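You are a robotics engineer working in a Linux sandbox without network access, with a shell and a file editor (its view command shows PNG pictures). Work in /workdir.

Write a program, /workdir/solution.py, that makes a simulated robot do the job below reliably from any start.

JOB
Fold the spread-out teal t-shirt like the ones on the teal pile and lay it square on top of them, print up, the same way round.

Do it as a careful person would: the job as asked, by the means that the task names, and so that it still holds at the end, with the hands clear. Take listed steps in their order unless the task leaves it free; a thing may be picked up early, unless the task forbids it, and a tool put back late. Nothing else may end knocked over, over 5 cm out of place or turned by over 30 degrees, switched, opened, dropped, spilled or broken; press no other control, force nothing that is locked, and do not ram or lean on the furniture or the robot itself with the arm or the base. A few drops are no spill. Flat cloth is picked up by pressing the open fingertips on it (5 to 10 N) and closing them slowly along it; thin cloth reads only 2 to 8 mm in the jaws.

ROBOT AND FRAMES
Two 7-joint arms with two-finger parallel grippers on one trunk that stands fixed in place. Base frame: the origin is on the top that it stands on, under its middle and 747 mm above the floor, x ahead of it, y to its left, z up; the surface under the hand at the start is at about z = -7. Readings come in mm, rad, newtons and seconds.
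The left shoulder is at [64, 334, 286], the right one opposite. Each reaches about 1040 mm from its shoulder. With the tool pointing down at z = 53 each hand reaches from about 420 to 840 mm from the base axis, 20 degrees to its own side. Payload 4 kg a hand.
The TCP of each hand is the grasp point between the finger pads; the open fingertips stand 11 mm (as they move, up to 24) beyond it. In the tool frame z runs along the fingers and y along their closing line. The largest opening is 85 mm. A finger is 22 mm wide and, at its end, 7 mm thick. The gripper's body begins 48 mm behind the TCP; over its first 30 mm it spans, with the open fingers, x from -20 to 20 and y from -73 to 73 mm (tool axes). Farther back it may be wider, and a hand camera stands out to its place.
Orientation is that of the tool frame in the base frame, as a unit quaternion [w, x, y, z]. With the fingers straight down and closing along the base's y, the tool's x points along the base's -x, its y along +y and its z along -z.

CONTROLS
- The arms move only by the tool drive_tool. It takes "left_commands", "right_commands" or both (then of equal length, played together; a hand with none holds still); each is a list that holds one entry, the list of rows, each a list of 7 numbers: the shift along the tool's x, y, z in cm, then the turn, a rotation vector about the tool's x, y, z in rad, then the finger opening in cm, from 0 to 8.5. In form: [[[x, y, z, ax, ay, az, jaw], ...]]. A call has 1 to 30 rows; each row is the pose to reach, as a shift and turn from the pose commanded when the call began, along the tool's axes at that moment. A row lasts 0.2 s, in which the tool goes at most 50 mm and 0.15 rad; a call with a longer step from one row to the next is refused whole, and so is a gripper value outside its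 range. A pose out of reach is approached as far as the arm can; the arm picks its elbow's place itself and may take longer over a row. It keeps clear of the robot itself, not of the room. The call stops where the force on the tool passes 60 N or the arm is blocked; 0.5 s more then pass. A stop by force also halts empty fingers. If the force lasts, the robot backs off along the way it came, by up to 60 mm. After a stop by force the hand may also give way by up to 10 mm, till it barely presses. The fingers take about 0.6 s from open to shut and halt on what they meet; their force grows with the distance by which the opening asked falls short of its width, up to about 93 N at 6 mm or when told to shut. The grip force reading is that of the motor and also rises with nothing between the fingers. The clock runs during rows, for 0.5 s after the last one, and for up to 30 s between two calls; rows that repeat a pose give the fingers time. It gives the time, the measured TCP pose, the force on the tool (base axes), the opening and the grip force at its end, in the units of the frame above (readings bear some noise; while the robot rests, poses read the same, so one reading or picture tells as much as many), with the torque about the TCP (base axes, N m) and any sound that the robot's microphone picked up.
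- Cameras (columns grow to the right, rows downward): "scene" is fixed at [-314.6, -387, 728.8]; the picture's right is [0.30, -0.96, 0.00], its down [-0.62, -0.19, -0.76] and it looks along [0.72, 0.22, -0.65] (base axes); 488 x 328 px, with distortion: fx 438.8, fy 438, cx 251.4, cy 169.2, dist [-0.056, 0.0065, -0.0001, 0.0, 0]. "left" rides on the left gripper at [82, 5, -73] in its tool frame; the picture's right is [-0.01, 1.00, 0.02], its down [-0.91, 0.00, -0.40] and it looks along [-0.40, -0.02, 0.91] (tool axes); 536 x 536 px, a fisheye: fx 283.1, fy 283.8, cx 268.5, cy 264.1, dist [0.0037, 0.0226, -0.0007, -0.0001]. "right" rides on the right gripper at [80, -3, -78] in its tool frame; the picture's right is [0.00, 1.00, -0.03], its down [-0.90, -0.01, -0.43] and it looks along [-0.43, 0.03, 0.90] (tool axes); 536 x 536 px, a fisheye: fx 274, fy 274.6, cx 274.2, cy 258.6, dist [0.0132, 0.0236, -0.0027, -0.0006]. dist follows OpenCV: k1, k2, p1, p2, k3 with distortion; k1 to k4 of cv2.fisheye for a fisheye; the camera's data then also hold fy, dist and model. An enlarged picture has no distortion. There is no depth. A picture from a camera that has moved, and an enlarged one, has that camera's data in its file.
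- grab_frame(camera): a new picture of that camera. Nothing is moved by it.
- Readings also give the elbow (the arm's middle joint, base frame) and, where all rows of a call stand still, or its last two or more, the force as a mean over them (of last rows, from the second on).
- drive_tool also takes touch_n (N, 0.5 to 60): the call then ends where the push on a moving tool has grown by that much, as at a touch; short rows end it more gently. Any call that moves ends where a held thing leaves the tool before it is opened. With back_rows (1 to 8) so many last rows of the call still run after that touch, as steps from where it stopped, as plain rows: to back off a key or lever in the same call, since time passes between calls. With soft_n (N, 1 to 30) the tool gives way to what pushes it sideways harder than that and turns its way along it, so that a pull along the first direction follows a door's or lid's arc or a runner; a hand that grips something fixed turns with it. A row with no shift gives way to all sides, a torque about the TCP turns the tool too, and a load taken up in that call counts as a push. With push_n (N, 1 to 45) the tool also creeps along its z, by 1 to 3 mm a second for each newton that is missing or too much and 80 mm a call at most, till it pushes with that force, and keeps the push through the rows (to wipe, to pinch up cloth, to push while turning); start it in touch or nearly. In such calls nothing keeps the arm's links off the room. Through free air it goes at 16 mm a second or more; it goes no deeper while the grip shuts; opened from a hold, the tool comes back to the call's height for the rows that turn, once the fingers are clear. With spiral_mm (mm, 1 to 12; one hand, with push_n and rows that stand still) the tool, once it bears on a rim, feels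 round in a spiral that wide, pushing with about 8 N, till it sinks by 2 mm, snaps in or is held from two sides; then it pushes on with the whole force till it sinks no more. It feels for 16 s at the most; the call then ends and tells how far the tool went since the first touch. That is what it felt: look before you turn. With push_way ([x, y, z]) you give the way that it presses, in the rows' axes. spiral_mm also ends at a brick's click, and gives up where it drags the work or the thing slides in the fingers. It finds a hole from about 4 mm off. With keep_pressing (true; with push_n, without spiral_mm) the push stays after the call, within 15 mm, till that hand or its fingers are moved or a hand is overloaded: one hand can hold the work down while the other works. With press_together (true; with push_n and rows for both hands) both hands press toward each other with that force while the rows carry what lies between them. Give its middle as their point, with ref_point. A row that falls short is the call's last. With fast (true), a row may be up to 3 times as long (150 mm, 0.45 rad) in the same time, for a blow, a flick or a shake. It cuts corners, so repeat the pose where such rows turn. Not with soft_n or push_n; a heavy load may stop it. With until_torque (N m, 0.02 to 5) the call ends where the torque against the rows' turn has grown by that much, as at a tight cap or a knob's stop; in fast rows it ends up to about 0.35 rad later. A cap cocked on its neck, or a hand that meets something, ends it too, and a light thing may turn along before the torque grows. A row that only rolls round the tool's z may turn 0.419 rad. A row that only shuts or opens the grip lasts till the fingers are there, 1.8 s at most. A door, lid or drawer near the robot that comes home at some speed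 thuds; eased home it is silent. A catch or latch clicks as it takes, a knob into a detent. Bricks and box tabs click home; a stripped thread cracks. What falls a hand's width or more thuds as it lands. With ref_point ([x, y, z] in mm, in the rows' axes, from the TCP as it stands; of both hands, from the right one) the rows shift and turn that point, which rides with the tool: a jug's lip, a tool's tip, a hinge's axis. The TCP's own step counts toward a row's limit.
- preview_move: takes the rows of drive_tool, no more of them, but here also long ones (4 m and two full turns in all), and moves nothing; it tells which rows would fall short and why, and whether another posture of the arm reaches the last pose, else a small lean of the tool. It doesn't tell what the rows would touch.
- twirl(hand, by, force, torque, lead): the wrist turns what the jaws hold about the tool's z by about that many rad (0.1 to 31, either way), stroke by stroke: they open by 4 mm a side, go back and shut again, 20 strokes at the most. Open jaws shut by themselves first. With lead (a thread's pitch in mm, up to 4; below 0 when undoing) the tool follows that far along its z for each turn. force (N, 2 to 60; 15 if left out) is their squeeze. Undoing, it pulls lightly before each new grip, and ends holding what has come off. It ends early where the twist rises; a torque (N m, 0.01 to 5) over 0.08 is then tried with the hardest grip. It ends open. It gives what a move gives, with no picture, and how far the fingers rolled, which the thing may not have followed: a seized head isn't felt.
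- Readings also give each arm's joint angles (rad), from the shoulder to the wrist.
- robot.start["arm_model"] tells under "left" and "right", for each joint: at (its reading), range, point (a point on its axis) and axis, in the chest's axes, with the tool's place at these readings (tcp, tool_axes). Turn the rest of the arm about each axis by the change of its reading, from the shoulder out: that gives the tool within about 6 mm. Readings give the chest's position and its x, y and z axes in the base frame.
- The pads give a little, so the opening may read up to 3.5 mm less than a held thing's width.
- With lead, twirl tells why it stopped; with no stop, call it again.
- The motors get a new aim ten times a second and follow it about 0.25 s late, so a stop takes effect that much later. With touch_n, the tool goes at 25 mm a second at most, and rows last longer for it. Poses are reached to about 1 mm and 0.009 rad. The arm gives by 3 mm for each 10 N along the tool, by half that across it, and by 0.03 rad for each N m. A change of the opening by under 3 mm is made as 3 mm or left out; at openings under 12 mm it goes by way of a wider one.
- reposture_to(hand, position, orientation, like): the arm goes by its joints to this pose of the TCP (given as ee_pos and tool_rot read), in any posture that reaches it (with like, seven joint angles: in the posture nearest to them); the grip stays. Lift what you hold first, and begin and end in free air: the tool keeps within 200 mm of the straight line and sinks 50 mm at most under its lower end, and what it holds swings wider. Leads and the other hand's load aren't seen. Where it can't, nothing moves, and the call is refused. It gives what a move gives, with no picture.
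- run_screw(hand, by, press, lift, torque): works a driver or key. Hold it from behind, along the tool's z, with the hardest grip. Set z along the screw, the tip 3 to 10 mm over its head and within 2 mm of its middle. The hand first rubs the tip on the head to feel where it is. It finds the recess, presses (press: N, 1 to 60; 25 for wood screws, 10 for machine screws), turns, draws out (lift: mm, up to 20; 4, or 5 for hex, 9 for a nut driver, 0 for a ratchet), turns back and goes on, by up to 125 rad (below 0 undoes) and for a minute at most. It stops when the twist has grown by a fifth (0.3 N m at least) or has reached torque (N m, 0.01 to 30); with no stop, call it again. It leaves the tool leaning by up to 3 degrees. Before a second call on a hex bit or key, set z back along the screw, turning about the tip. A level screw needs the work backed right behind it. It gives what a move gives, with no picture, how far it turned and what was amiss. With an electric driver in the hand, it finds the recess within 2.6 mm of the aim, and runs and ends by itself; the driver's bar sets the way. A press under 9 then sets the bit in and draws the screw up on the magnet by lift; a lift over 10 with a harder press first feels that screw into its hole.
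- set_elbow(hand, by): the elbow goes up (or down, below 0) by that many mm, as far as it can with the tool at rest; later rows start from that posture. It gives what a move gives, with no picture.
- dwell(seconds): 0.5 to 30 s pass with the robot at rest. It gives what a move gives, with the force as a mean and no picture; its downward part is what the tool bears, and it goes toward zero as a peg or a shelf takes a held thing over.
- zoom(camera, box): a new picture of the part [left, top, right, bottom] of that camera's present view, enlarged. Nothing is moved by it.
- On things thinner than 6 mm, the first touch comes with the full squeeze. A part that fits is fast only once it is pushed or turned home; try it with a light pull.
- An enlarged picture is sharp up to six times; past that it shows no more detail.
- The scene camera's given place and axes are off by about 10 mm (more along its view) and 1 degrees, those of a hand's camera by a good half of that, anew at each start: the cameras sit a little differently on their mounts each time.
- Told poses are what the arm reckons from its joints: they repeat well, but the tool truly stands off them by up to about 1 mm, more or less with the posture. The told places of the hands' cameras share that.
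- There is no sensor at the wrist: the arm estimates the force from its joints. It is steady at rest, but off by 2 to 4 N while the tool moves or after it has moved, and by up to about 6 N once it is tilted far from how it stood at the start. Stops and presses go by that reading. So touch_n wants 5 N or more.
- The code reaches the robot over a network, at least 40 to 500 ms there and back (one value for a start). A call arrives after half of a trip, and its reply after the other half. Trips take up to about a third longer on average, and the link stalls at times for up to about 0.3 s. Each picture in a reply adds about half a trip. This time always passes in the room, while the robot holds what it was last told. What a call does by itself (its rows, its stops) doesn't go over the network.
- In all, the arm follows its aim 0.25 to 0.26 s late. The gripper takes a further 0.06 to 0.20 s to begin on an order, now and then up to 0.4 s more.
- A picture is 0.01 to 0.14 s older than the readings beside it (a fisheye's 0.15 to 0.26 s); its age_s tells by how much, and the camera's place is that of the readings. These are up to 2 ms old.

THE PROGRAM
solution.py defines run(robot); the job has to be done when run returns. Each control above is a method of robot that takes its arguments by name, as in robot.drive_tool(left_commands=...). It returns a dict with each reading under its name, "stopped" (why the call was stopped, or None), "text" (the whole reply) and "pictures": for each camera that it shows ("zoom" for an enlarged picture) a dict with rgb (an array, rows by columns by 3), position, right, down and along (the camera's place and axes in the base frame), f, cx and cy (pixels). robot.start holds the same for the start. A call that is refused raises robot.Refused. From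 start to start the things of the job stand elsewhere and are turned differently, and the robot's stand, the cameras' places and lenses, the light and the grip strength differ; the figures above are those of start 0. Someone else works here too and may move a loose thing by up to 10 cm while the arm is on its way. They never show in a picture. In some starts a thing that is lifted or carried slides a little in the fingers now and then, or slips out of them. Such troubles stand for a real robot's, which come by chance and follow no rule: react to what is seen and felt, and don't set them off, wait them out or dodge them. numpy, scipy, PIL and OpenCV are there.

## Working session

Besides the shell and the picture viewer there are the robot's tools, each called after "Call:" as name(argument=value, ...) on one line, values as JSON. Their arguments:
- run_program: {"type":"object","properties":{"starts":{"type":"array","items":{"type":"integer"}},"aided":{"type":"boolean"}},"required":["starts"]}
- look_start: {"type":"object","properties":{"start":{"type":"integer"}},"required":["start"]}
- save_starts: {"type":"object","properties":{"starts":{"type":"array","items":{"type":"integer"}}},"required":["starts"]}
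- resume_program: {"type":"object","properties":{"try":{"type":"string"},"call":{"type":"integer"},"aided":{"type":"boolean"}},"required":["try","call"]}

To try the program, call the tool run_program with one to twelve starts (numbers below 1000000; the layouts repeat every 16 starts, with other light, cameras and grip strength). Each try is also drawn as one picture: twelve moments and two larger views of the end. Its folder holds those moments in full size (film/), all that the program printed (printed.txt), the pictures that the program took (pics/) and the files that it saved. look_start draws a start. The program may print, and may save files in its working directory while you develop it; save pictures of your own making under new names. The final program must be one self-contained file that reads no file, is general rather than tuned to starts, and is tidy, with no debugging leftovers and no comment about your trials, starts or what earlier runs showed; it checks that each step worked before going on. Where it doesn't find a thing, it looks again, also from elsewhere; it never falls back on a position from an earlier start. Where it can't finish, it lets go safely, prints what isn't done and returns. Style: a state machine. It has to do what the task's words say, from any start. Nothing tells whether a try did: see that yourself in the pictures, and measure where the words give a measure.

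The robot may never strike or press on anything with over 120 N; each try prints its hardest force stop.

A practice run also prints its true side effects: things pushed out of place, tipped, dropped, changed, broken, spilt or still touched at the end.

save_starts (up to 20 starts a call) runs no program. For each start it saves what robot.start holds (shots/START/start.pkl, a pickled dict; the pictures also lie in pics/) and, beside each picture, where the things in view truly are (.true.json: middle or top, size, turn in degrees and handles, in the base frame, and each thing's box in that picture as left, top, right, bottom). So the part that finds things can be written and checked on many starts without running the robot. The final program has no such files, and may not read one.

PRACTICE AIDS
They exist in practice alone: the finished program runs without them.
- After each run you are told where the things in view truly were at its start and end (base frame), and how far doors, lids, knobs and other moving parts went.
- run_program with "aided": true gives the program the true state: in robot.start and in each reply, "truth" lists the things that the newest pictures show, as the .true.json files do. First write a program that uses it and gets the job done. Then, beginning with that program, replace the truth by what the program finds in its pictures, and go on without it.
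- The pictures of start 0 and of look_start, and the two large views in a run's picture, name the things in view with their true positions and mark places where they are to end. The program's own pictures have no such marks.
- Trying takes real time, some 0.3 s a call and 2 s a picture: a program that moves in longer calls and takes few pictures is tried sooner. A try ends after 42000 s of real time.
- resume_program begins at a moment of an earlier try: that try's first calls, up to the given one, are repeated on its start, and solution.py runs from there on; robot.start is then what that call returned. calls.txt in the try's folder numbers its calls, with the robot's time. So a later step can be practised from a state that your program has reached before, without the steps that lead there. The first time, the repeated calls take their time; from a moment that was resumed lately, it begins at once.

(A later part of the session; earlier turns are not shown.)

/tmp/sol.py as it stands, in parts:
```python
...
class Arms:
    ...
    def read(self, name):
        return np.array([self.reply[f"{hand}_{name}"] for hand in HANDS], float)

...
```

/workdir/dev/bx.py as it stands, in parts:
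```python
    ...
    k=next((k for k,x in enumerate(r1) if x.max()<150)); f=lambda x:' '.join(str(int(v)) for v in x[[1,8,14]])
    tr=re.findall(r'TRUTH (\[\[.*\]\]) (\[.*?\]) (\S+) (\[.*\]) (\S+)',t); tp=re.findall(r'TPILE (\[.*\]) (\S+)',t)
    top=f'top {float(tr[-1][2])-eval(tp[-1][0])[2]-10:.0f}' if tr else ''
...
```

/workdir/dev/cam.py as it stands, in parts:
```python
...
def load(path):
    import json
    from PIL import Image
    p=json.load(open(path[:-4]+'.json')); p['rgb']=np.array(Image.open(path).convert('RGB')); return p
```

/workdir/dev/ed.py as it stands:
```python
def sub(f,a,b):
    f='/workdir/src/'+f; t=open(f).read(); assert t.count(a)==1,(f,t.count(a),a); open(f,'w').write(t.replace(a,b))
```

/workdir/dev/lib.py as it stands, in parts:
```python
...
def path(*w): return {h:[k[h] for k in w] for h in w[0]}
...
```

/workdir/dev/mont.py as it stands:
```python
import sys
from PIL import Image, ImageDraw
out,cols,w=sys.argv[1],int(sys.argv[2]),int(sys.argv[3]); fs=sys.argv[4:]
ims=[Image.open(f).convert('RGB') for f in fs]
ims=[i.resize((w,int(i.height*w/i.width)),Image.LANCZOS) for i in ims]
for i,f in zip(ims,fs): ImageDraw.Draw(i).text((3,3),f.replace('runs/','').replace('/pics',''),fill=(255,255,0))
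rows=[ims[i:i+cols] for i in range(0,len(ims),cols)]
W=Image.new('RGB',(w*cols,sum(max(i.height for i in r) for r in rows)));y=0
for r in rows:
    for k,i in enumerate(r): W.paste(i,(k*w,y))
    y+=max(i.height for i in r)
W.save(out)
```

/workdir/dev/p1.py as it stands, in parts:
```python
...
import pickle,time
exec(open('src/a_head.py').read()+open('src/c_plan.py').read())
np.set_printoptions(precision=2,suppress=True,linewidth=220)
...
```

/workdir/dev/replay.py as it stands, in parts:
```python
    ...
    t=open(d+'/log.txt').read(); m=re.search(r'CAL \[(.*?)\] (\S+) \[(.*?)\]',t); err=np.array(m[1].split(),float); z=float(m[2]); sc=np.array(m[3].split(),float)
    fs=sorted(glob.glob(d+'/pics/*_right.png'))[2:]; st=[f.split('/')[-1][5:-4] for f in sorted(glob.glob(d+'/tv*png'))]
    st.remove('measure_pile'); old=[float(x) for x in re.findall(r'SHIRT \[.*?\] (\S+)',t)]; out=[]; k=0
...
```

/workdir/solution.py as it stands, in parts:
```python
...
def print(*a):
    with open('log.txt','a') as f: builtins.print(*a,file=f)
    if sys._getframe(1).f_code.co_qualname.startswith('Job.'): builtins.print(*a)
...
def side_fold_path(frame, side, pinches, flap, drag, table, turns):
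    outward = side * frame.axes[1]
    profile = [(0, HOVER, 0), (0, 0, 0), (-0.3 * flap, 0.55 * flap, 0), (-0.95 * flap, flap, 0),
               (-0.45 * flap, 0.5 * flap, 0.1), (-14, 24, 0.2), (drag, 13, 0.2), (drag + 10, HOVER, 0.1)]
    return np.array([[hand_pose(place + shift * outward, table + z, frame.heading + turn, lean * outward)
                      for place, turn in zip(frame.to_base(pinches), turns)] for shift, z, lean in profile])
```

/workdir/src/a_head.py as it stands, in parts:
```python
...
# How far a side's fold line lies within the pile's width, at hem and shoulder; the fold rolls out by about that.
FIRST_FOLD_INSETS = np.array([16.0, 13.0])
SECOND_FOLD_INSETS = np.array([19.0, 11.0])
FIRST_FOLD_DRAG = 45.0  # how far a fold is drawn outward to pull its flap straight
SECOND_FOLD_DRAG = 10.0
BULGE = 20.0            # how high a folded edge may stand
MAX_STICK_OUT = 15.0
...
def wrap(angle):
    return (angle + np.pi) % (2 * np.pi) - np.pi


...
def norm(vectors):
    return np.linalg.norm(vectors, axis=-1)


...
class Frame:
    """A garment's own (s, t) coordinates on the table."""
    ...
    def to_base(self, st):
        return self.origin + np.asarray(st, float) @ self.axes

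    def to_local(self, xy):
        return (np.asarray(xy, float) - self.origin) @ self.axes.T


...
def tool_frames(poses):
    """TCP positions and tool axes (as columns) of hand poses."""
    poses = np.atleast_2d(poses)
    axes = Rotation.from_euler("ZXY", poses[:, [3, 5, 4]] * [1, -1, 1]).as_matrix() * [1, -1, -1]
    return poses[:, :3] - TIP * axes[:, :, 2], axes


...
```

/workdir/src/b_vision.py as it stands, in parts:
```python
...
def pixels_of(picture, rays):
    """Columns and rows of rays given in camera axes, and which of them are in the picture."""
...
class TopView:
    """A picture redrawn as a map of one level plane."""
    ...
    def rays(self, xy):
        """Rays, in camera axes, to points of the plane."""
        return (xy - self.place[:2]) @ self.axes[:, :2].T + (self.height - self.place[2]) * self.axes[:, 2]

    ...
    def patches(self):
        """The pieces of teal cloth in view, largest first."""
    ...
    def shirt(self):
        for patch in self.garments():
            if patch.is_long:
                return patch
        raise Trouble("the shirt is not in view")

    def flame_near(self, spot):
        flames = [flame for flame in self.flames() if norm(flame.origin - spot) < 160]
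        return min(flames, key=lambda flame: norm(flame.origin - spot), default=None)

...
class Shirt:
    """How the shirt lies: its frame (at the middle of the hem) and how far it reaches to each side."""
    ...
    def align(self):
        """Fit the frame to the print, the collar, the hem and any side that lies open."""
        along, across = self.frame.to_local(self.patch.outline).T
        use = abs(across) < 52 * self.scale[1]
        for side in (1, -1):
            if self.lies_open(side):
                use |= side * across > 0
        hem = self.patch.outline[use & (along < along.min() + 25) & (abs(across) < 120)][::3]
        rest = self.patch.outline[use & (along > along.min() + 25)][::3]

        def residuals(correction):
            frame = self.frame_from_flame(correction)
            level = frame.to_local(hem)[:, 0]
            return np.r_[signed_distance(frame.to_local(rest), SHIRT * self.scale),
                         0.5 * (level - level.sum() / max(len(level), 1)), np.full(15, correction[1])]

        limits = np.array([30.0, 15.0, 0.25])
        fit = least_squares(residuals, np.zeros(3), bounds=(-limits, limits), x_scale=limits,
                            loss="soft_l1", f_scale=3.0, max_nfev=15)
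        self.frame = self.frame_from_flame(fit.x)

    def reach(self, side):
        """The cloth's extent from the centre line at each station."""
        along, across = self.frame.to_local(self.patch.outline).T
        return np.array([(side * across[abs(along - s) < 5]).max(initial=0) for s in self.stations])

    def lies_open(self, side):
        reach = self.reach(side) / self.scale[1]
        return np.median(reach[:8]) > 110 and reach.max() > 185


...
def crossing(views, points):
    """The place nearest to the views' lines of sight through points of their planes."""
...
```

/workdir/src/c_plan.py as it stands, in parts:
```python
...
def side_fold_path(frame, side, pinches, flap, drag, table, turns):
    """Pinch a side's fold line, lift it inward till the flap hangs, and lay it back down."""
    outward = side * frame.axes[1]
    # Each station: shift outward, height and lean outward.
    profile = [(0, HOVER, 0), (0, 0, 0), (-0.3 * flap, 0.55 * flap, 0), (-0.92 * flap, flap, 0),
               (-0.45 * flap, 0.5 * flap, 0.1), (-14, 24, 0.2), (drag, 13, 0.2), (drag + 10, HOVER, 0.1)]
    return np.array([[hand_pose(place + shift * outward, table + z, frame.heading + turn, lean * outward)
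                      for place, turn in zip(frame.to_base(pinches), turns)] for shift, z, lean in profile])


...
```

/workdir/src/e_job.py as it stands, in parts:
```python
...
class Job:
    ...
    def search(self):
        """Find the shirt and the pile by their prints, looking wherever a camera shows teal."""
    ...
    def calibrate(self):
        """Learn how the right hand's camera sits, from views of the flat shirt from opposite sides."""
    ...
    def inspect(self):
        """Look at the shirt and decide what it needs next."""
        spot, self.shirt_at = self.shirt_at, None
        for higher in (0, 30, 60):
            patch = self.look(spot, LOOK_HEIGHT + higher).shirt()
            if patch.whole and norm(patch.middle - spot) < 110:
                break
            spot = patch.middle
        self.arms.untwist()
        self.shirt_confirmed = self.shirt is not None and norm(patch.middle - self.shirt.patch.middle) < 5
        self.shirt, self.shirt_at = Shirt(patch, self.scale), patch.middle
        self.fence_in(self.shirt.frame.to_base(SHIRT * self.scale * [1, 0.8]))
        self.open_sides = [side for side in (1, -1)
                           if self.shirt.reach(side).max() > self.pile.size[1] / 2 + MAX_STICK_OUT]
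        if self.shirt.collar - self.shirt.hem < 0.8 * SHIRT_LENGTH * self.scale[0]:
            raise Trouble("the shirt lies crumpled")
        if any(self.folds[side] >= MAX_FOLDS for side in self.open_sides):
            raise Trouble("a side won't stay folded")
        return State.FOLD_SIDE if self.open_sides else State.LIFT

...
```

View /workdir/pics/m.png

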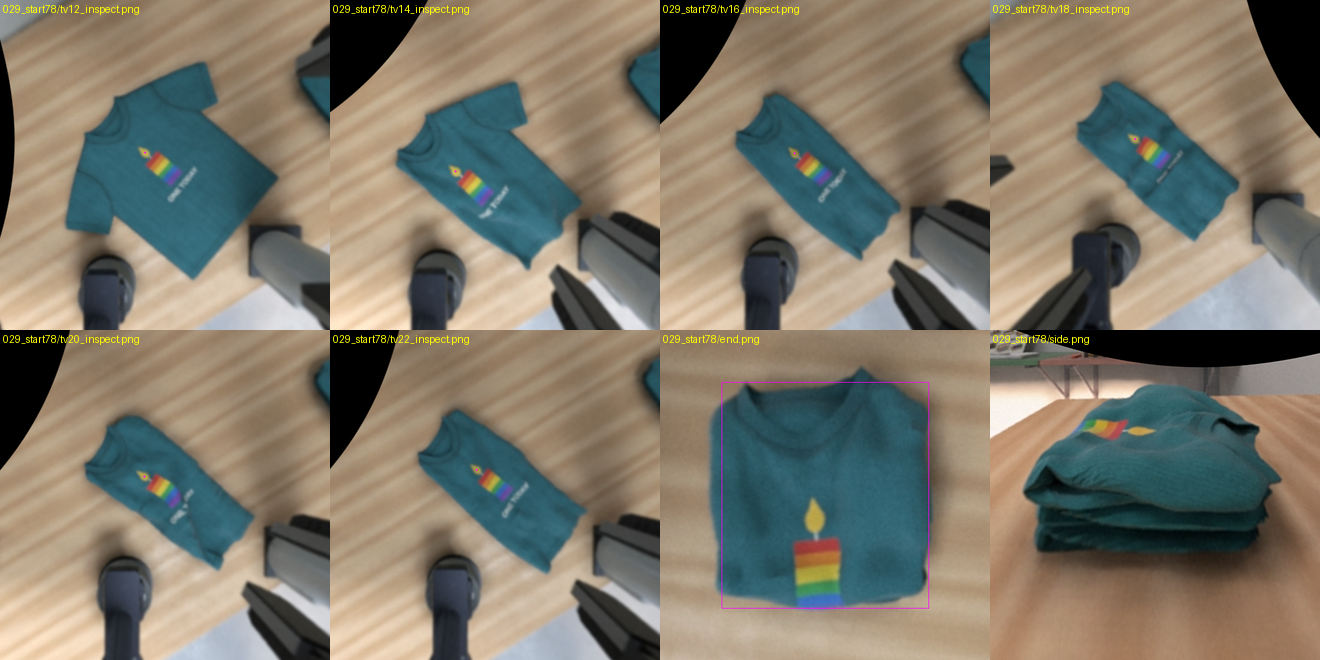

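```bash
cd /workdir && python3 - <<'EOF'
import sys; sys.path.insert(0,'dev')
from ed import sub
sub('e_job.py','''        self.open_sides = [side for side in (1, -1)
                           if self.shirt.reach(side).max() > self.pile.size[1] / 2 + MAX_STICK_OUT]
''','''        self.open_sides = self.shirt.sides_beyond(self.pile.size[1])
''')
sub('b_vision.py','''    def lies_open(self, side):''','''    def sides_beyond(self, width):
        """The sides that make the shirt too wide for a pile of this width."""
        if (self.reach(1) + self.reach(-1)).max() < width + 10:
            return []
        return [side for side in (1, -1) if self.reach(side).max() > width / 2 + MAX_STICK_OUT]

    def lies_open(self, side):''')
sub('a_head.py','np.array([16.0, 13.0])','np.array([14.0, 6.0])')
sub('a_head.py','np.array([19.0, 11.0])','np.array([19.0, 7.0])')
sub('a_head.py','SECOND_FOLD_DRAG = 10.0','SECOND_FOLD_DRAG = 5.0')
sub('c_plan.py','-0.92 * flap','-0.95 * flap')
EOF
cat src/[a-e]_*.py > solution.py; python3 -c "import solution"; python3 -m pyflakes solution.py 2>&1 | head; python3 - <<'EOF'
import re,ast,collections
t=open('/workdir/solution.py').read()
w=collections.Counter(re.findall(r'[A-Za-z_]\w*',re.sub(r'""".*?"""|#[^\n]*','',t,flags=re.S)))
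names=set()
for n in ast.walk(ast.parse(t)):
    if isinstance(n,(ast.FunctionDef,ast.ClassDef)): names.add(n.name)
    if isinstance(n,ast.Name) and isinstance(n.ctx,ast.Store): names.add(n.id)
    if isinstance(n,ast.Attribute) and isinstance(n.ctx,ast.Store): names.add(n.attr)
    if isinstance(n,ast.alias): names.add(n.asname or n.name)
    if isinstance(n,ast.arg): names.add(n.arg)
print('used once:',[n for n in names if w[n]<2]); print('max line',max(map(len,t.split('\n'))), 'truth' in t, 'open(' in t.replace('lies_open(',''))
import random; random.seed(5)
print([16*random.randrange(10,60000)+k for k in range(16)]); print([16*random.randrange(10,60000)+k for k in range(16)]); print([16*random.randrange(10,60000)+k for k in range(16)])
EOF
cat > dev/judge.py <<'EOF'
"""rectify the last top view of a clean run in the true pile frame"""
import sys,re,json,glob,cv2,numpy as np
sys.path.insert(0,'/tmp'); import sol
def pic(f):
    p=json.load(open(f[:-3]+'json')); p['rgb']=cv2.imread(f)[...,::-1]; p['position']=np.array(p['position']); return p
TP={}
for d in glob.glob('runs/02*_start*/log.txt'):
    m=re.search(r'TPILE (\[.*\]) (\S+)',open(d).read())
    if m: TP[int(re.search(r'start(\d+)',d)[1])%16]=sol.Frame(np.array(eval(m[1])[:2]),np.radians(float(m[2])+90))
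cells=[]; W=250
for d in sys.argv[1:]:
    n=int(re.search(r'start(\d+)',d)[1]); F=TP[n%16]
    P=[pic(f) for f in sorted(glob.glob(d+'/pics/*_right.png'))[2:]]
    i=next(i for i,p in enumerate(P) if p['position'][2]<380)
    V=[sol.TopView(p,np.zeros(6),p['position'][:2],0.,450.) for p in P[i-3:i]]
    err,z,sc,_=sol.calibrate([(v,v.shirt()) for v in V],0.)
    def flame(ps):
        V=[sol.TopView(p,err,F.origin,z+40) for p in ps]; fl=[v.flame_near(F.origin) for v in V]
        return sol.crossing(V,[f.origin for f in fl]),fl[1].heading
    f0,h0=flame(P[i:i+2])
    def ext(p,h):
        o=F.to_local(min(sol.TopView(p,err,F.origin,h,250.).patches(),key=lambda q:sol.norm(q.middle-F.origin)).outline); return np.r_[o.min(0),o.max(0)][[0,2,1,3]].round().astype(int).tolist()
    try:
        f1,h1=flame(P[-2:])
        print(n,'L',n%16,'pile s,t',ext(P[i+1],f0[2]-10),'end',ext(P[-1],f0[2]+14),'flame shift',(F.to_local(f1[:2])-F.to_local(f0[:2])).round(),'turn',round(np.degrees(sol.wrap(h1-h0))),'dz',round(f1[2]-f0[2]))
    except Exception as e: print(n,'no measure',repr(e))
    S,T=np.meshgrid(np.arange(125,-125,-.5),np.arange(125,-125,-.5),indexing='ij')
    v=sol.TopView(P[-1],err,F.origin,f0[2]+14); c,r,_=sol.pixels_of(P[-1],v.rays(F.to_base(np.dstack([S,T]))))
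    im=cv2.resize(cv2.remap(P[-1]['rgb'],c,r,cv2.INTER_CUBIC)[...,::-1],(W,W),interpolation=cv2.INTER_AREA)
    im=np.clip(im*(120/np.median(im[100:150,70:180,1])),0,255).astype('u1')
    cv2.rectangle(im,(125-82,125-89),(125+81,125+89),(255,0,255),1); cv2.putText(im,str(n),(4,14),0,.5,(0,0,255),2)
    v=sol.TopView(P[-2],err,F.origin,f0[2]+14); c,r,_=sol.pixels_of(P[-2],v.rays(F.to_base(np.dstack([S,T]))))
    im2=cv2.resize(cv2.remap(P[-2]['rgb'],c,r,cv2.INTER_CUBIC)[...,::-1],(W,W),interpolation=cv2.INTER_AREA)
    im2=np.clip(im2*(120/np.median(im2[100:150,70:180,1])),0,255).astype('u1')
    cells.append(np.hstack([im,im2]))
while len(cells)%3: cells.append(0*cells[0])
cv2.imwrite('pics/m.png',np.vstack([np.hstack(cells[i:i+3]) for i in range(0,len(cells),3)]))
EOF
cp solution.py /tmp/sol.py
```

```text
python3.13: No module named pyflakes
used once: []
max line 119 False False
[653312, 268001, 777970, 376099, 833972, 724149, 882550, 775991, 683864, 555945, 30570, 881339, 488412, 813821, 261310, 680671]
[54528, 944817, 164626, 118867, 390004, 492005, 910790, 258711, 399416, 570329, 107082, 601979, 261612, 13917, 766862, 227423]
[428128, 293217, 191074, 909747, 803076, 408517, 167510, 799095, 836024, 75593, 145674, 648107, 647612, 466605, 133022, 138831]
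```

Call:
run_program(starts=[653312,268001,777970,376099,833972,724149,882550,775991,683864,555945,30570,881339])

```text
start 653312: the program ran to its end; ended at 233 s after 97 calls; force stops 0; side effects: none; picture: runs/033_start653312/film.png
truly, at the start (base frame, mm): teal t-shirt middle [250.0, -95.0, -4.0], its own corners (two of the hem, then the upper outer ends) [[103.0, 78.0, -5.0], [42.0, -184.0, -2.0], [288.0, -318.0, -4.0], [383.0, 89.0, -4.0]], the middle of its top edge [407.0, -131.0, -5.0], 100% lying open; folded teal t-shirt middle [221.0, -523.0, 23.0], turned -83.0 degrees; folded teal t-shirt middle [219.0, -533.0, 3.0], turned -85.0 degrees
truly, at the end (base frame, mm): teal t-shirt middle [212.0, -526.0, 47.0], its own corners (two of the hem, then the upper outer ends) [[284.0, -507.0, 39.0], [281.0, -525.0, 48.0], [239.0, -529.0, 52.0], [219.0, -508.0, 53.0]], the middle of its top edge [297.0, -512.0, 35.0], 27% lying open; folded teal t-shirt middle [221.0, -523.0, 23.0], turned -83.0 degrees; folded teal t-shirt middle [219.0, -533.0, 3.0], turned -85.0 degrees
LIFT: only the top layer was caught
The shirt lies folded on the pile.

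start 268001: the program ran to its end; ended at 190 s after 81 calls; force stops 0; side effects: none; picture: runs/033_start268001/film.png
truly, at the start (base frame, mm): teal t-shirt middle [274.0, -96.0, -5.0], its own corners (two of the hem, then the upper outer ends) [[58.0, -164.0, -6.0], [276.0, -322.0, -3.0], [495.0, -148.0, -5.0], [157.0, 98.0, -5.0]], the middle of its top edge [369.0, 34.0, -6.0], 100% lying open; folded teal t-shirt middle [384.0, -491.0, 22.0], turned -58.0 degrees; folded teal t-shirt middle [386.0, -500.0, 2.0], turned -61.0 degrees; pigment bottle middle [497.0, -756.0, 44.0], turned -65.0 degrees
truly, at the end (base frame, mm): teal t-shirt middle [375.0, -493.0, 46.0], its own corners (two of the hem, then the upper outer ends) [[415.0, -437.0, 39.0], [455.0, -469.0, 38.0], [384.0, -472.0, 42.0], [424.0, -513.0, 48.0]], the middle of its top edge [449.0, -440.0, 34.0], 27% lying open; folded teal t-shirt middle [384.0, -491.0, 22.0], turned -58.0 degrees; folded teal t-shirt middle [386.0, -500.0, 2.0], turned -61.0 degrees; pigment bottle middle [497.0, -756.0, 44.0], turned -65.0 degrees
The shirt lies folded on the pile.

start 777970: the program ran to its end; ended at 234 s after 89 calls; force stops 0; side effects: none; picture: runs/033_start777970/film.png
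truly, at the start (base frame, mm): teal t-shirt middle [253.0, -138.0, 2.0], its own corners (two of the hem, then the upper outer ends) [[100.0, 29.0, 2.0], [48.0, -235.0, 4.0], [298.0, -360.0, 2.0], [379.0, 50.0, 2.0]], the middle of its top edge [411.0, -170.0, 1.0], 100% lying open; folded teal t-shirt middle [204.0, -535.0, 30.0], turned -84.0 degrees; folded teal t-shirt middle [202.0, -545.0, 9.0], turned -86.0 degrees; large beaker middle [286.0, 265.0, 48.0], turned -61.0 degrees
truly, at the end (base frame, mm): teal t-shirt middle [194.0, -534.0, 54.0], its own corners (two of the hem, then the upper outer ends) [[262.0, -498.0, 48.0], [246.0, -576.0, 44.0], [226.0, -561.0, 48.0], [207.0, -533.0, 45.0]], the middle of its top edge [287.0, -515.0, 41.0], 28% lying open; folded teal t-shirt middle [204.0, -535.0, 30.0], turned -84.0 degrees; folded teal t-shirt middle [202.0, -545.0, 9.0], turned -86.0 degrees; large beaker middle [286.0, 265.0, 48.0], turned -61.0 degrees
The shirt lies folded on the pile.

start 376099: the program ran to its end; ended at 203 s after 84 calls; force stops 0; side effects: none; picture: runs/033_start376099/film.png
truly, at the start (base frame, mm): teal t-shirt middle [274.0, -64.0, -4.0], its own corners (two of the hem, then the upper outer ends) [[68.0, 30.0, -5.0], [125.0, -233.0, -2.0], [404.0, -249.0, -4.0], [316.0, 159.0, -4.0]], the middle of its top edge [431.0, -30.0, -5.0], 100% lying open; folded teal t-shirt middle [264.0, -435.0, 23.0], turned -79.0 degrees; kitchen roll middle [569.0, -601.0, 108.0], turned -107.0 degrees; folded teal t-shirt middle [263.0, -445.0, 3.0], turned -81.0 degrees
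truly, at the end (base frame, mm): teal t-shirt middle [257.0, -440.0, 46.0], its own corners (two of the hem, then the upper outer ends) [[327.0, -411.0, 45.0], [336.0, -473.0, 40.0], [280.0, -400.0, 53.0], [297.0, -450.0, 38.0]], the middle of its top edge [346.0, -414.0, 37.0], 29% lying open; folded teal t-shirt middle [264.0, -435.0, 23.0], turned -79.0 degrees; folded teal t-shirt middle [263.0, -445.0, 3.0], turned -82.0 degrees; kitchen roll middle [569.0, -601.0, 108.0], turned -107.0 degrees
The shirt lies folded on the pile.

start 833972: the program ran to its end; ended at 202 s after 86 calls; force stops 0; side effects: none; picture: runs/033_start833972/film.png
truly, at the start (base frame, mm): teal t-shirt middle [238.0, -142.0, 1.0], its own corners (two of the hem, then the upper outer ends) [[123.0, 52.0, 0.0], [18.0, -196.0, 3.0], [238.0, -369.0, 1.0], [400.0, 17.0, 1.0]], the middle of its top edge [387.0, -205.0, 0.0], 100% lying open; large beaker middle [371.0, -687.0, 47.0], turned 26.0 degrees; folded teal t-shirt middle [110.0, -519.0, 28.0], turned -98.0 degrees
truly, at the end (base frame, mm): teal t-shirt middle [100.0, -518.0, 51.0], its own corners (two of the hem, then the upper outer ends) [[159.0, -511.0, 46.0], [147.0, -551.0, 50.0], [156.0, -500.0, 51.0], [118.0, -525.0, 44.0]], the middle of its top edge [197.0, -520.0, 40.0], 30% lying open; folded teal t-shirt middle [109.0, -518.0, 28.0], turned -99.0 degrees; folded teal t-shirt middle [105.0, -527.0, 8.0], turned -101.0 degrees; large beaker middle [371.0, -687.0, 47.0], turned 26.0 degrees
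The shirt lies folded on the pile.

start 724149: the program ran to its end; ended at 205 s after 89 calls; force stops 0; side effects: none; picture: runs/033_start724149/film.png
truly, at the start (base frame, mm): teal t-shirt middle [245.0, -82.0, 2.0], its own corners (two of the hem, then the upper outer ends) [[30.0, -153.0, 1.0], [251.0, -308.0, 4.0], [466.0, -130.0, 3.0], [124.0, 110.0, 3.0]], the middle of its top edge [337.0, 50.0, 1.0], 100% lying open; folded teal t-shirt middle [417.0, -434.0, 30.0], turned -49.0 degrees; folded teal t-shirt middle [420.0, -443.0, 9.0], turned -51.0 degrees; spray bottle middle [696.0, -287.0, 134.0], turned 105.0 degrees; kitchen roll middle [758.0, -464.0, 114.0], turned 115.0 degrees
truly, at the end (base frame, mm): teal t-shirt middle [410.0, -443.0, 53.0], its own corners (two of the hem, then the upper outer ends) [[443.0, -385.0, 55.0], [470.0, -400.0, 49.0], [407.0, -390.0, 52.0], [449.0, -447.0, 52.0]], the middle of its top edge [474.0, -387.0, 41.0], 26% lying open; folded teal t-shirt middle [415.0, -435.0, 30.0], turned -49.0 degrees; folded teal t-shirt middle [419.0, -444.0, 9.0], turned -52.0 degrees; spray bottle middle [696.0, -287.0, 134.0], turned 105.0 degrees; kitchen roll middle [758.0, -464.0, 114.0], turned 115.0 degrees
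The shirt lies folded on the pile.

start 882550: the program ran to its end; ended at 209 s after 84 calls; force stops 0; side effects: none; picture: runs/033_start882550/film.png
truly, at the start (base frame, mm): teal t-shirt middle [274.0, -159.0, 0.0], its own corners (two of the hem, then the upper outer ends) [[60.0, -85.0, 0.0], [141.0, -342.0, 2.0], [421.0, -331.0, 1.0], [295.0, 67.0, 1.0]], the middle of its top edge [428.0, -110.0, 0.0], 100% lying open; spray bottle middle [591.0, -521.0, 133.0], turned -153.0 degrees; large beaker middle [518.0, -667.0, 47.0], turned 110.0 degrees; folded teal t-shirt middle [225.0, -512.0, 28.0], turned -83.0 degrees; folded teal t-shirt middle [223.0, -522.0, 8.0], turned -86.0 degrees
truly, at the end (base frame, mm): teal t-shirt middle [213.0, -515.0, 52.0], its own corners (two of the hem, then the upper outer ends) [[284.0, -488.0, 43.0], [279.0, -544.0, 49.0], [257.0, -493.0, 57.0], [259.0, -540.0, 47.0]], the middle of its top edge [305.0, -498.0, 40.0], 30% lying open; folded teal t-shirt middle [225.0, -512.0, 28.0], turned -83.0 degrees; folded teal t-shirt middle [223.0, -522.0, 8.0], turned -86.0 degrees; large beaker middle [518.0, -667.0, 47.0], turned 110.0 degrees; spray bottle middle [591.0, -521.0, 133.0], turned -153.0 degrees
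The shirt lies folded on the pile.

start 775991: the program ran to its end; ended at 216 s after 81 calls; force stops 0; side effects: none; picture: runs/033_start775991/film.png
truly, at the start (base frame, mm): teal t-shirt middle [282.0, -148.0, -3.0], its own corners (two of the hem, then the upper outer ends) [[122.0, 12.0, -3.0], [82.0, -255.0, -1.0], [338.0, -368.0, -2.0], [399.0, 46.0, -2.0]], the middle of its top edge [441.0, -172.0, -3.0], 100% lying open; folded teal t-shirt middle [203.0, -534.0, 25.0], turned -84.0 degrees; folded teal t-shirt middle [201.0, -543.0, 5.0], turned -87.0 degrees; large beaker middle [148.0, -831.0, 44.0], turned 11.0 degrees
truly, at the end (base frame, mm): teal t-shirt middle [195.0, -535.0, 48.0], its own corners (two of the hem, then the upper outer ends) [[265.0, -520.0, 44.0], [256.0, -568.0, 39.0], [226.0, -488.0, 53.0], [230.0, -543.0, 48.0]], the middle of its top edge [288.0, -524.0, 37.0], 29% lying open; folded teal t-shirt middle [203.0, -534.0, 25.0], turned -84.0 degrees; folded teal t-shirt middle [201.0, -543.0, 5.0], turned -87.0 degrees; large beaker middle [148.0, -831.0, 44.0], turned 11.0 degrees
The shirt lies folded on the pile.

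start 683864: the program ran to its end; ended at 227 s after 94 calls; force stops 0; side effects: none; picture: runs/033_start683864/film.png
truly, at the start (base frame, mm): teal t-shirt middle [273.0, -147.0, 2.0], its own corners (two of the hem, then the upper outer ends) [[51.0, -101.0, 2.0], [164.0, -345.0, 4.0], [440.0, -300.0, 3.0], [265.0, 80.0, 3.0]], the middle of its top edge [419.0, -80.0, 1.0], 100% lying open; spray bottle middle [531.0, -727.0, 135.0], turned -129.0 degrees; folded teal t-shirt middle [276.0, -506.0, 30.0], turned -75.0 degrees; folded teal t-shirt middle [275.0, -515.0, 10.0], turned -78.0 degrees; large beaker middle [198.0, -820.0, 48.0], turned 117.0 degrees
truly, at the end (base frame, mm): teal t-shirt middle [277.0, -504.0, 53.0], its own corners (two of the hem, then the upper outer ends) [[352.0, -478.0, 45.0], [336.0, -492.0, 48.0], [312.0, -449.0, 62.0], [333.0, -535.0, 54.0]], the middle of its top edge [356.0, -479.0, 46.0], 24% lying open; folded teal t-shirt middle [276.0, -506.0, 30.0], turned -75.0 degrees; folded teal t-shirt middle [275.0, -515.0, 10.0], turned -78.0 degrees; large beaker middle [198.0, -820.0, 48.0], turned 117.0 degrees; spray bottle middle [531.0, -727.0, 135.0], turned -129.0 degrees
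LIFT: only the top layer was caught
The shirt lies folded on the pile.

start 555945: the program ran to its end; ended at 222 s after 87 calls; force stops 0; side effects: none; picture: runs/033_start555945/film.png
truly, at the start (base frame, mm): teal t-shirt middle [230.0, -115.0, -6.0], its own corners (two of the hem, then the upper outer ends) [[8.0, -158.0, -6.0], [206.0, -340.0, -4.0], [443.0, -191.0, -5.0], [135.0, 91.0, -5.0]], the middle of its top edge [339.0, 4.0, -6.0], 100% lying open; folded teal t-shirt middle [335.0, -471.0, 22.0], turned -54.0 degrees; kitchen roll middle [652.0, -316.0, 107.0], turned 41.0 degrees; folded teal t-shirt middle [337.0, -480.0, 2.0], turned -57.0 degrees
truly, at the end (base frame, mm): teal t-shirt middle [325.0, -473.0, 46.0], its own corners (two of the hem, then the upper outer ends) [[358.0, -430.0, 39.0], [374.0, -450.0, 39.0], [341.0, -423.0, 46.0], [397.0, -480.0, 41.0]], the middle of its top edge [399.0, -411.0, 33.0], 27% lying open; folded teal t-shirt middle [335.0, -471.0, 22.0], turned -54.0 degrees; folded teal t-shirt middle [337.0, -480.0, 2.0], turned -57.0 degrees; kitchen roll middle [652.0, -316.0, 107.0], turned 41.0 degrees
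The shirt lies folded on the pile.

start 30570: the program ran to its end; ended at 220 s after 86 calls; force stops 0; side effects: none; picture: runs/033_start30570/film.png
truly, at the start (base frame, mm): teal t-shirt middle [294.0, 199.0, -3.0], its own corners (two of the hem, then the upper outer ends) [[155.0, 378.0, -3.0], [83.0, 119.0, -1.0], [322.0, -26.0, -2.0], [435.0, 376.0, -2.0]], the middle of its top edge [449.0, 155.0, -3.0], 100% lying open; folded teal t-shirt middle [100.0, -168.0, 25.0], turned -102.0 degrees; folded teal t-shirt middle [95.0, -176.0, 5.0], turned -105.0 degrees
truly, at the end (base frame, mm): teal t-shirt middle [82.0, -168.0, 47.0], its own corners (two of the hem, then the upper outer ends) [[160.0, -155.0, 44.0], [148.0, -217.0, 43.0], [119.0, -182.0, 40.0], [119.0, -213.0, 53.0]], the middle of its top edge [169.0, -182.0, 38.0], 30% lying open; folded teal t-shirt middle [97.0, -168.0, 25.0], turned -104.0 degrees; folded teal t-shirt middle [91.0, -177.0, 5.0], turned -106.0 degrees
Not done: cloth sticks out at a side

start 881339: the program ran to its end; ended at 189 s after 82 calls; force stops 0; side effects: none; picture: runs/033_start881339/film.png
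truly, at the start (base frame, mm): teal t-shirt middle [279.0, -6.0, 2.0], its own corners (two of the hem, then the upper outer ends) [[79.0, 100.0, 2.0], [120.0, -166.0, 4.0], [398.0, -199.0, 3.0], [334.0, 214.0, 3.0]], the middle of its top edge [439.0, 19.0, 2.0], 100% lying open; spray bottle middle [567.0, -590.0, 135.0], turned 94.0 degrees; folded teal t-shirt middle [266.0, -409.0, 30.0], turned -75.0 degrees; folded teal t-shirt middle [266.0, -418.0, 10.0], turned -77.0 degrees
truly, at the end (base frame, mm): teal t-shirt middle [254.0, -411.0, 54.0], its own corners (two of the hem, then the upper outer ends) [[324.0, -389.0, 46.0], [307.0, -418.0, 57.0], [280.0, -356.0, 64.0], [293.0, -441.0, 49.0]], the middle of its top edge [338.0, -376.0, 42.0], 27% lying open; folded teal t-shirt middle [266.0, -409.0, 30.0], turned -75.0 degrees; folded teal t-shirt middle [266.0, -418.0, 10.0], turned -77.0 degrees; spray bottle middle [567.0, -590.0, 135.0], turned 94.0 degrees
The shirt lies folded on the pile.
```

```bash
cd /workdir && python3 dev/judge.py $(for s in 653312 268001 777970 376099 833972 724149 882550 775991 683864 555945 30570 881339; do echo runs/033_start$s; done)
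```

```text
653312 L 0 pile s,t [-89, 84, -81, 81] end [-94, 92, -82, 81] flame shift [ 9. -7.] turn 1 dz 35
268001 L 1 pile s,t [-87, 88, -82, 78] end [-95, 95, -80, 86] flame shift [ 9. -1.] turn 1 dz 29
777970 L 2 pile s,t [-86, 87, -82, 79] end [-95, 99, -85, 82] flame shift [15. -3.] turn 3 dz 35
376099 L 3 pile s,t [-87, 87, -84, 83] end [-95, 100, -90, 84] flame shift [ 10. -13.] turn 5 dz 24
833972 L 4 pile s,t [-89, 87, -82, 81] end [-97, 97, -88, 90] flame shift [17. -3.] turn 2 dz 29
724149 L 5 pile s,t [-88, 86, -83, 78] end [-97, 88, -81, 75] flame shift [ 6. -9.] turn -4 dz 32
882550 L 6 pile s,t [-89, 85, -82, 80] end [-100, 92, -87, 87] flame shift [ 8. -0.] turn -2 dz 28
775991 L 7 pile s,t [-87, 85, -83, 79] end [-95, 97, -82, 88] flame shift [14. -6.] turn -1 dz 26
683864 L 8 pile s,t [-87, 86, -80, 81] end [-87, 92, -78, 81] flame shift [ 9. -3.] turn -3 dz 27
555945 L 9 pile s,t [-88, 86, -83, 79] end [-103, 97, -79, 86] flame shift [16.  3.] turn 1 dz 31
30570 L 10 pile s,t [-89, 86, -84, 80] end [-103, 80, -101, 83] flame shift [-3. -3.] turn -3 dz 22
881339 L 11 pile s,t [-86, 86, -81, 79] end [-96, 91, -76, 82] flame shift [ 7. -0.] turn 1 dz 36
```

View /workdir/pics/m.png

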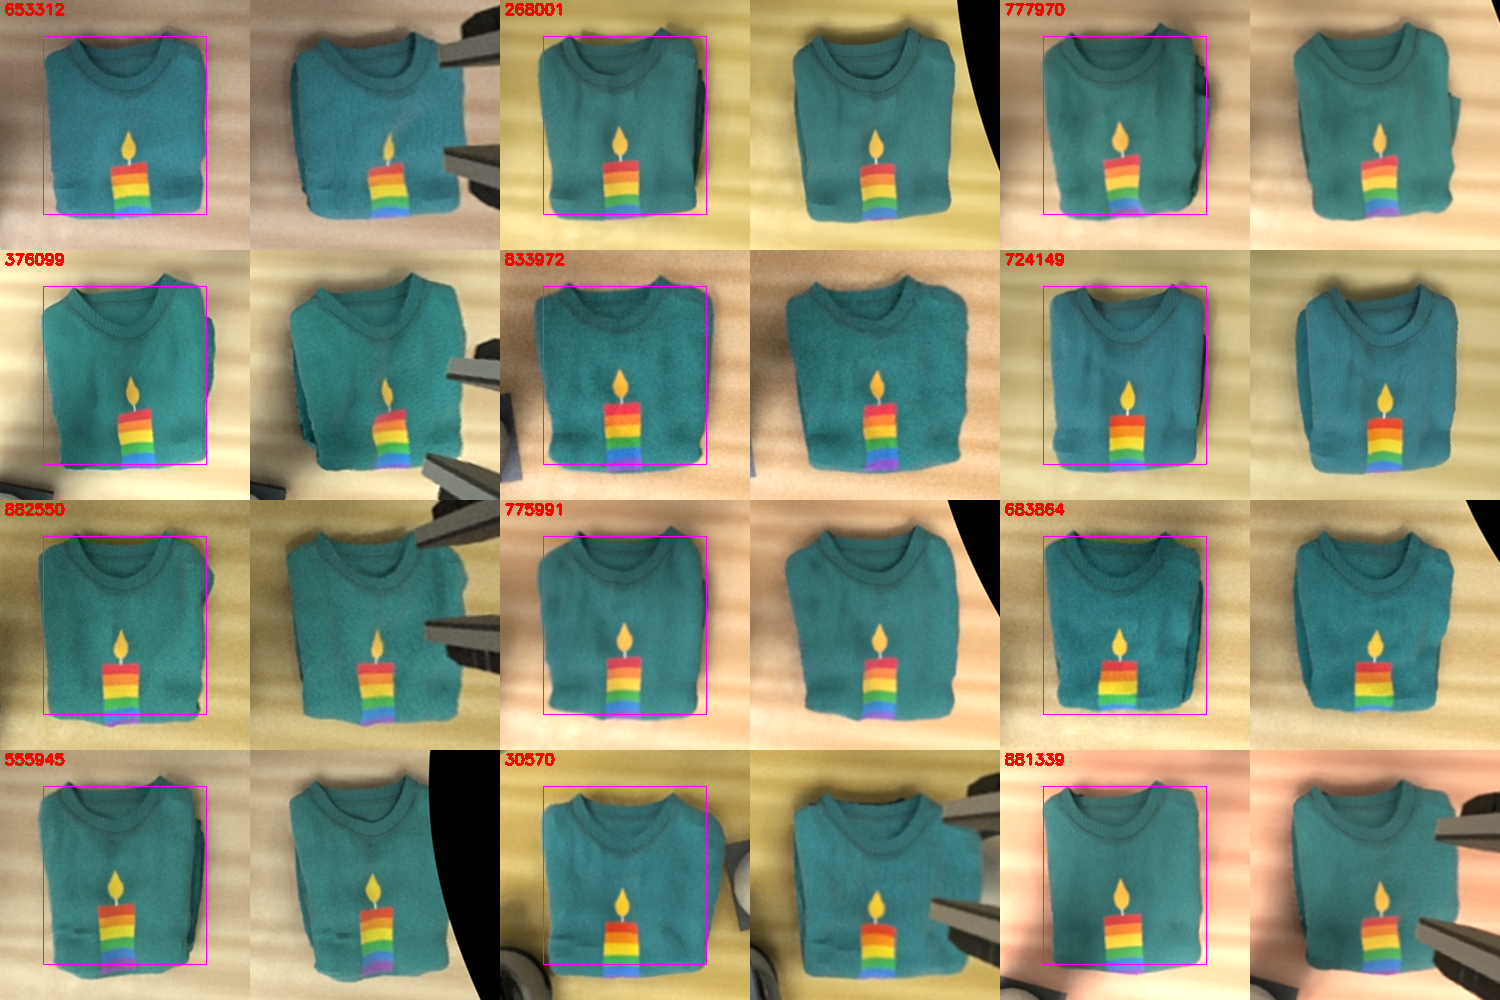

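```bash
cd /workdir && ls runs/033_start30570/pics/*png | tr '\n' ' '; python3 dev/mont.py pics/m.png 4 380 $(ls runs/033_start30570/pics/*right.png | tail -8); python3 dev/fl.py runs/029_start90 runs/025_start{42,58,74} runs/032_*
```

```text
runs/033_start30570/pics/000_left.png runs/033_start30570/pics/000_right.png runs/033_start30570/pics/000_scene.png runs/033_start30570/pics/001_scene.png runs/033_start30570/pics/002_left.png runs/033_start30570/pics/003_right.png runs/033_start30570/pics/010_right.png runs/033_start30570/pics/014_right.png runs/033_start30570/pics/018_right.png runs/033_start30570/pics/022_right.png runs/033_start30570/pics/026_right.png runs/033_start30570/pics/030_right.png runs/033_start30570/pics/037_right.png runs/033_start30570/pics/041_right.png runs/033_start30570/pics/053_right.png runs/033_start30570/pics/063_right.png runs/033_start30570/pics/069_right.png runs/033_start30570/pics/078_right.png runs/033_start30570/pics/085_right.png runs/033_start30570/pics/089_right.png runs/033_start30570/pics/097_right.png runs/033_start30570/pics/109_right.png runs/033_start30570/pics/113_right.png 029_90 | f2 r 68 67 71 c   8  36  42 ext  89 w5.5  | f1 r 65 67 72 c   8  13  20 ext  82 w5.9 
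025_42 | f2 r 64 66 70 c   8  23  25 ext  87 w5.6  | f1 r 62 67 73 c  -1  16  24 ext  86 w7.6 
025_58 | f2 r 71 70 68 c  13  20  19 ext  78 w6.8  | f1 r 57 65 72 c   5  22  36 ext  88 w5.9 
025_74 | f2 r 64 65 69 c   4  11  16 ext  76 w6.1  | f1 r 66 69 73 c   5  18  20 ext  89 w6.5 Traceback (most recent call last):
  File "/workdir/dev/fl.py", line 18, in <module>
    w=[re.findall(r' w([\d.]+)',l) for l in t[i:].split('\n') if re.match(r'#\d+ (follow<(pinch|stack|carry|lift|lay))',l)][-1]
      ~~~~~~~~~~~~~~~~~~~~~~~~~~~~~~~~~~~~~~~~~~~~~~~~~~~~~~~~~~~~~~~~~~~~~~~~~~~~~~~~~~~~~~~~~~~~~~~~~~~~~~~~~~~~~~~~~~~~~^^^^
IndexError: list index out of range
```

View /workdir/pics/m.png

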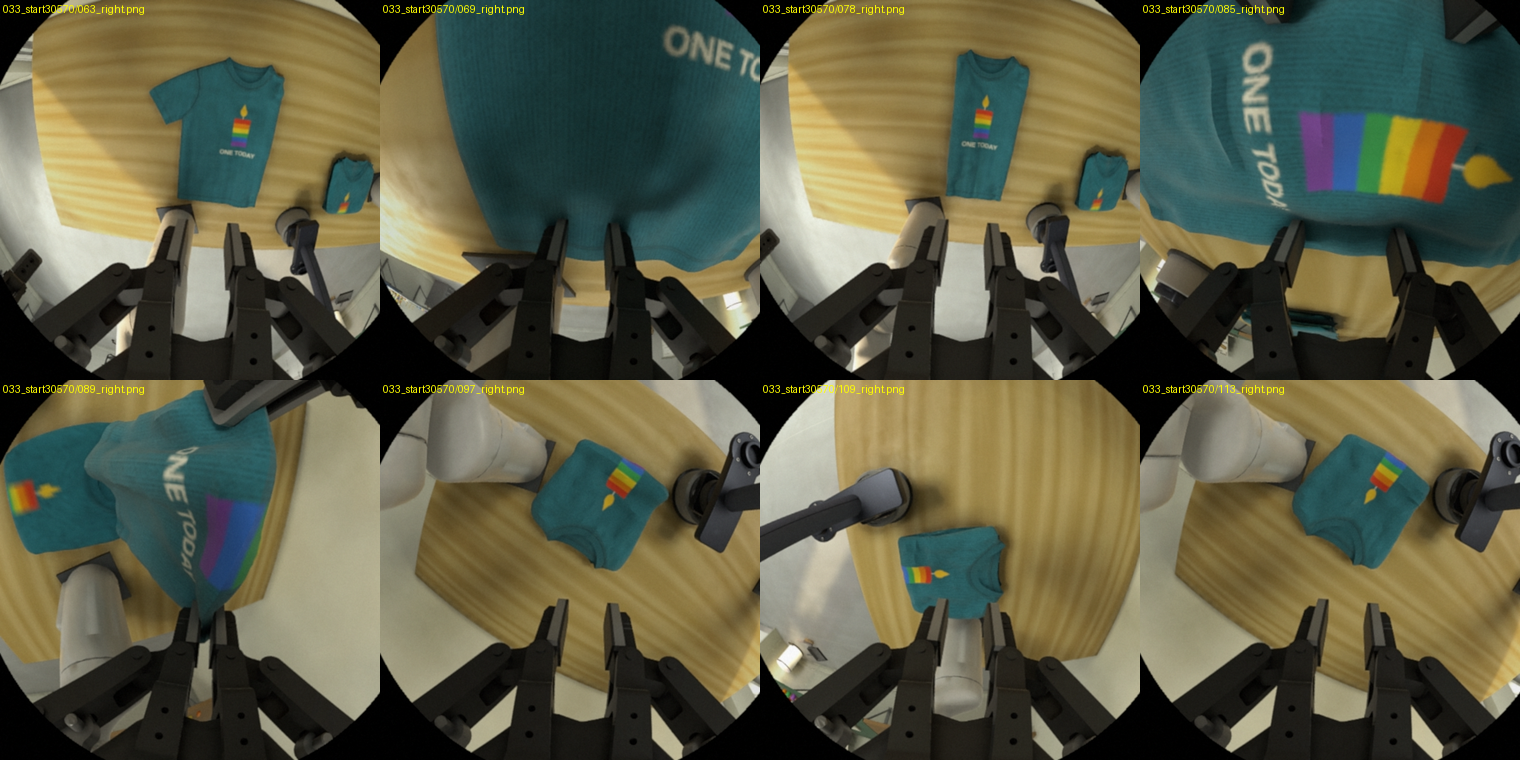

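View /workdir/runs/033_start30570/film.png

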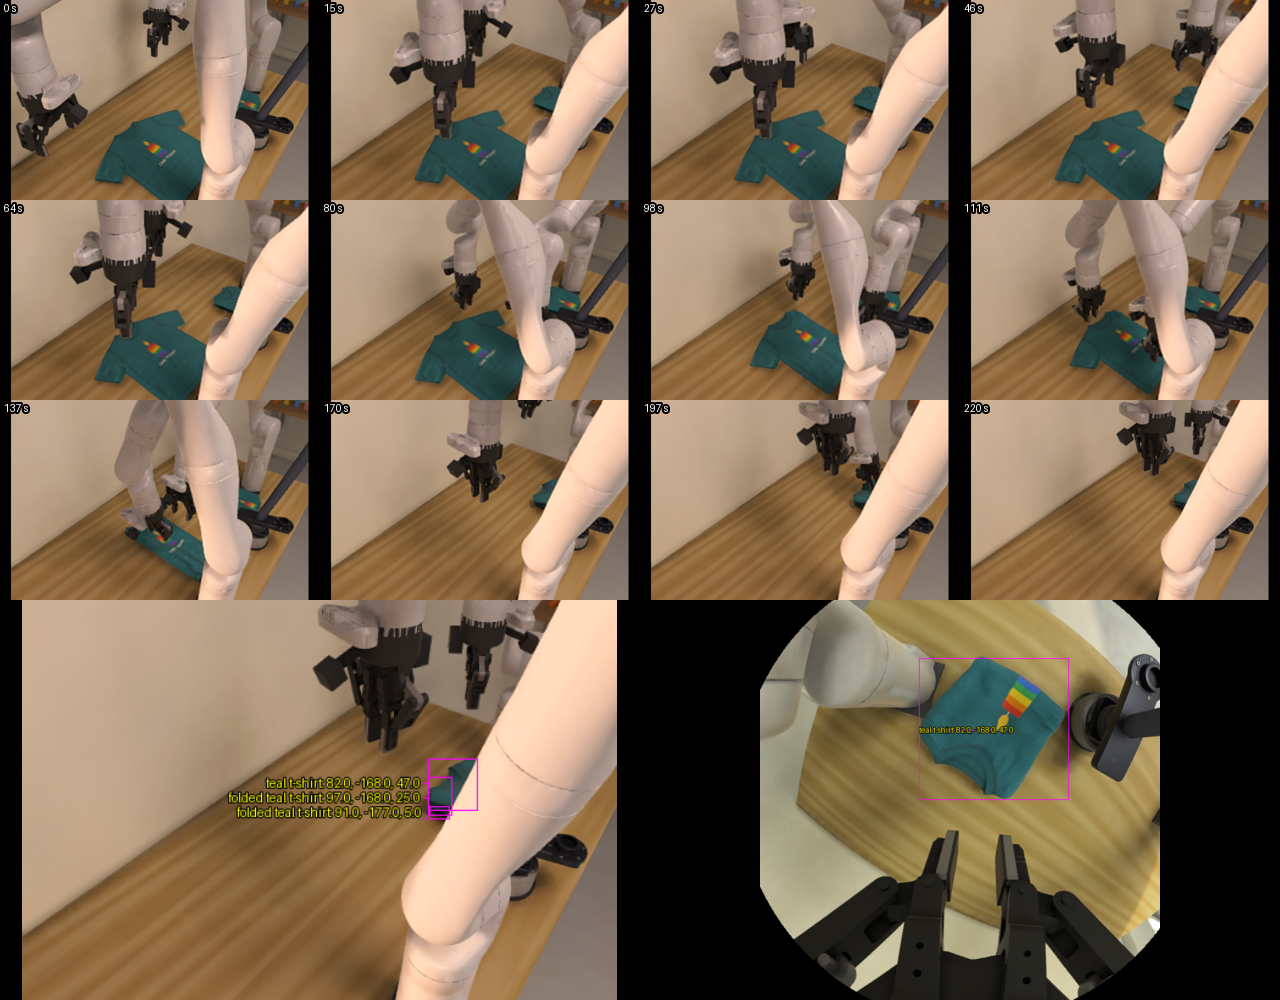

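```bash
cd /workdir && python3 - <<'EOF'
t=open('dev/judge.py').read()
t=t.replace('''    try:
        f1,h1''','''    S_=[]
    for p in P[i+2:]:
        if p['position'][2]>400:
            try: S_.append(sol.Shirt(sol.TopView(p,err,p['position'][:2],z+4,420.).shirt(),sc))
            except sol.Trouble: pass
    half=next(s for s in S_ if min(s.reach(1).max(),s.reach(-1).max())<150); fs=1 if half.reach(1).max()<150 else -1
    g=lambda s,k:' '.join(str(int(x)) for x in s.reach(k)[[1,8,14]])
    st=f"first {fs:+d} {g(half,fs)} > {g(S_[-1],fs)} | {g(S_[-1],-fs)}"
    try:
        f1,h1''').replace("""'pile s,t',ext(P[i+1],f0[2]-10),'end'""","st,'end'")
open('dev/judge.py','w').write(t)
EOF
python3 dev/judge.py runs/033_*; for d in runs/032_*; do echo $d $(grep -m1 '^END' $d/log.txt); done
```

```text
268001 L 1 first -1 62 66 70 > 61 67 77 | 64 67 69 end [-95, 95, -80, 86] flame shift [ 9. -1.] turn 1 dz 29
30570 L 10 first -1 72 77 82 > 74 80 87 | 67 69 70 end [-103, 80, -101, 83] flame shift [-3. -3.] turn -3 dz 22
376099 L 3 first +1 75 77 80 > 75 76 79 | 61 70 77 end [-95, 100, -90, 84] flame shift [ 10. -13.] turn 5 dz 24
555945 L 9 first +1 61 64 66 > 61 61 59 | 60 68 73 end [-103, 97, -79, 86] flame shift [16.  3.] turn 1 dz 31
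653312 L 0 first +1 68 70 74 > 76 71 74 | 63 65 74 end [-94, 92, -82, 81] flame shift [ 9. -7.] turn 1 dz 35
683864 L 8 first +1 61 61 66 > 108 84 69 | 20 37 67 end [-87, 92, -78, 81] flame shift [ 9. -3.] turn -3 dz 27
724149 L 5 first -1 63 69 75 > 59 66 71 | 65 67 71 end [-97, 88, -81, 75] flame shift [ 6. -9.] turn -4 dz 32
775991 L 7 first +1 64 66 69 > 68 70 73 | 67 70 73 end [-95, 97, -82, 88] flame shift [14. -6.] turn -1 dz 26
777970 L 2 first +1 73 68 68 > 60 63 66 | 70 70 71 end [-95, 99, -85, 82] flame shift [15. -3.] turn 3 dz 35
833972 L 4 first +1 66 69 74 > 69 71 76 | 61 73 77 end [-97, 97, -88, 90] flame shift [17. -3.] turn 2 dz 29
881339 L 11 first +1 66 66 67 > 65 66 67 | 66 72 76 end [-96, 91, -76, 82] flame shift [ 7. -0.] turn 1 dz 36
882550 L 6 first +1 65 67 72 > 64 69 76 | 79 78 71 end [-100, 92, -87, 87] flame shift [ 8. -0.] turn -2 dz 28
runs/032_start36 END [-99. -81.] [91. 94.] flame [-22. 3.] 4 dz 31
runs/032_start39 END [-93. -79.] [93. 75.] flame [-15. 2.] 4 dz 30
runs/032_start66 END [-93. -84.] [97. 87.] flame [-13. 0.] 6 dz 28
runs/032_start67 END [-86. -78.] [90. 82.] flame [-17. 1.] 1 dz 31
runs/032_start76 END [-88. -76.] [90. 84.] flame [-17. 4.] 4 dz 35
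runs/032_start77 END [-97. -91.] [99. 89.] flame [-15. 6.] 4 dz 25
runs/032_start78 END [-88. -79.] [92. 86.] flame [-16. 4.] 3 dz 30
runs/032_start79 END [-99. -81.] [96. 83.] flame [-12. -2.] 4 dz 31
runs/032_start80 END [-90. -81.] [97. 84.] flame [-10. 1.] 3 dz 26
runs/032_start82 END [-97. -83.] [96. 81.] flame [-16. -3.] 3 dz 26
runs/032_start84 END [-90. -84.] [89. 81.] flame [-20. -4.] 2 dz 30
runs/032_start85 END [-87. -77.] [90. 73.] flame [-18. -1.] -2 dz 32
```

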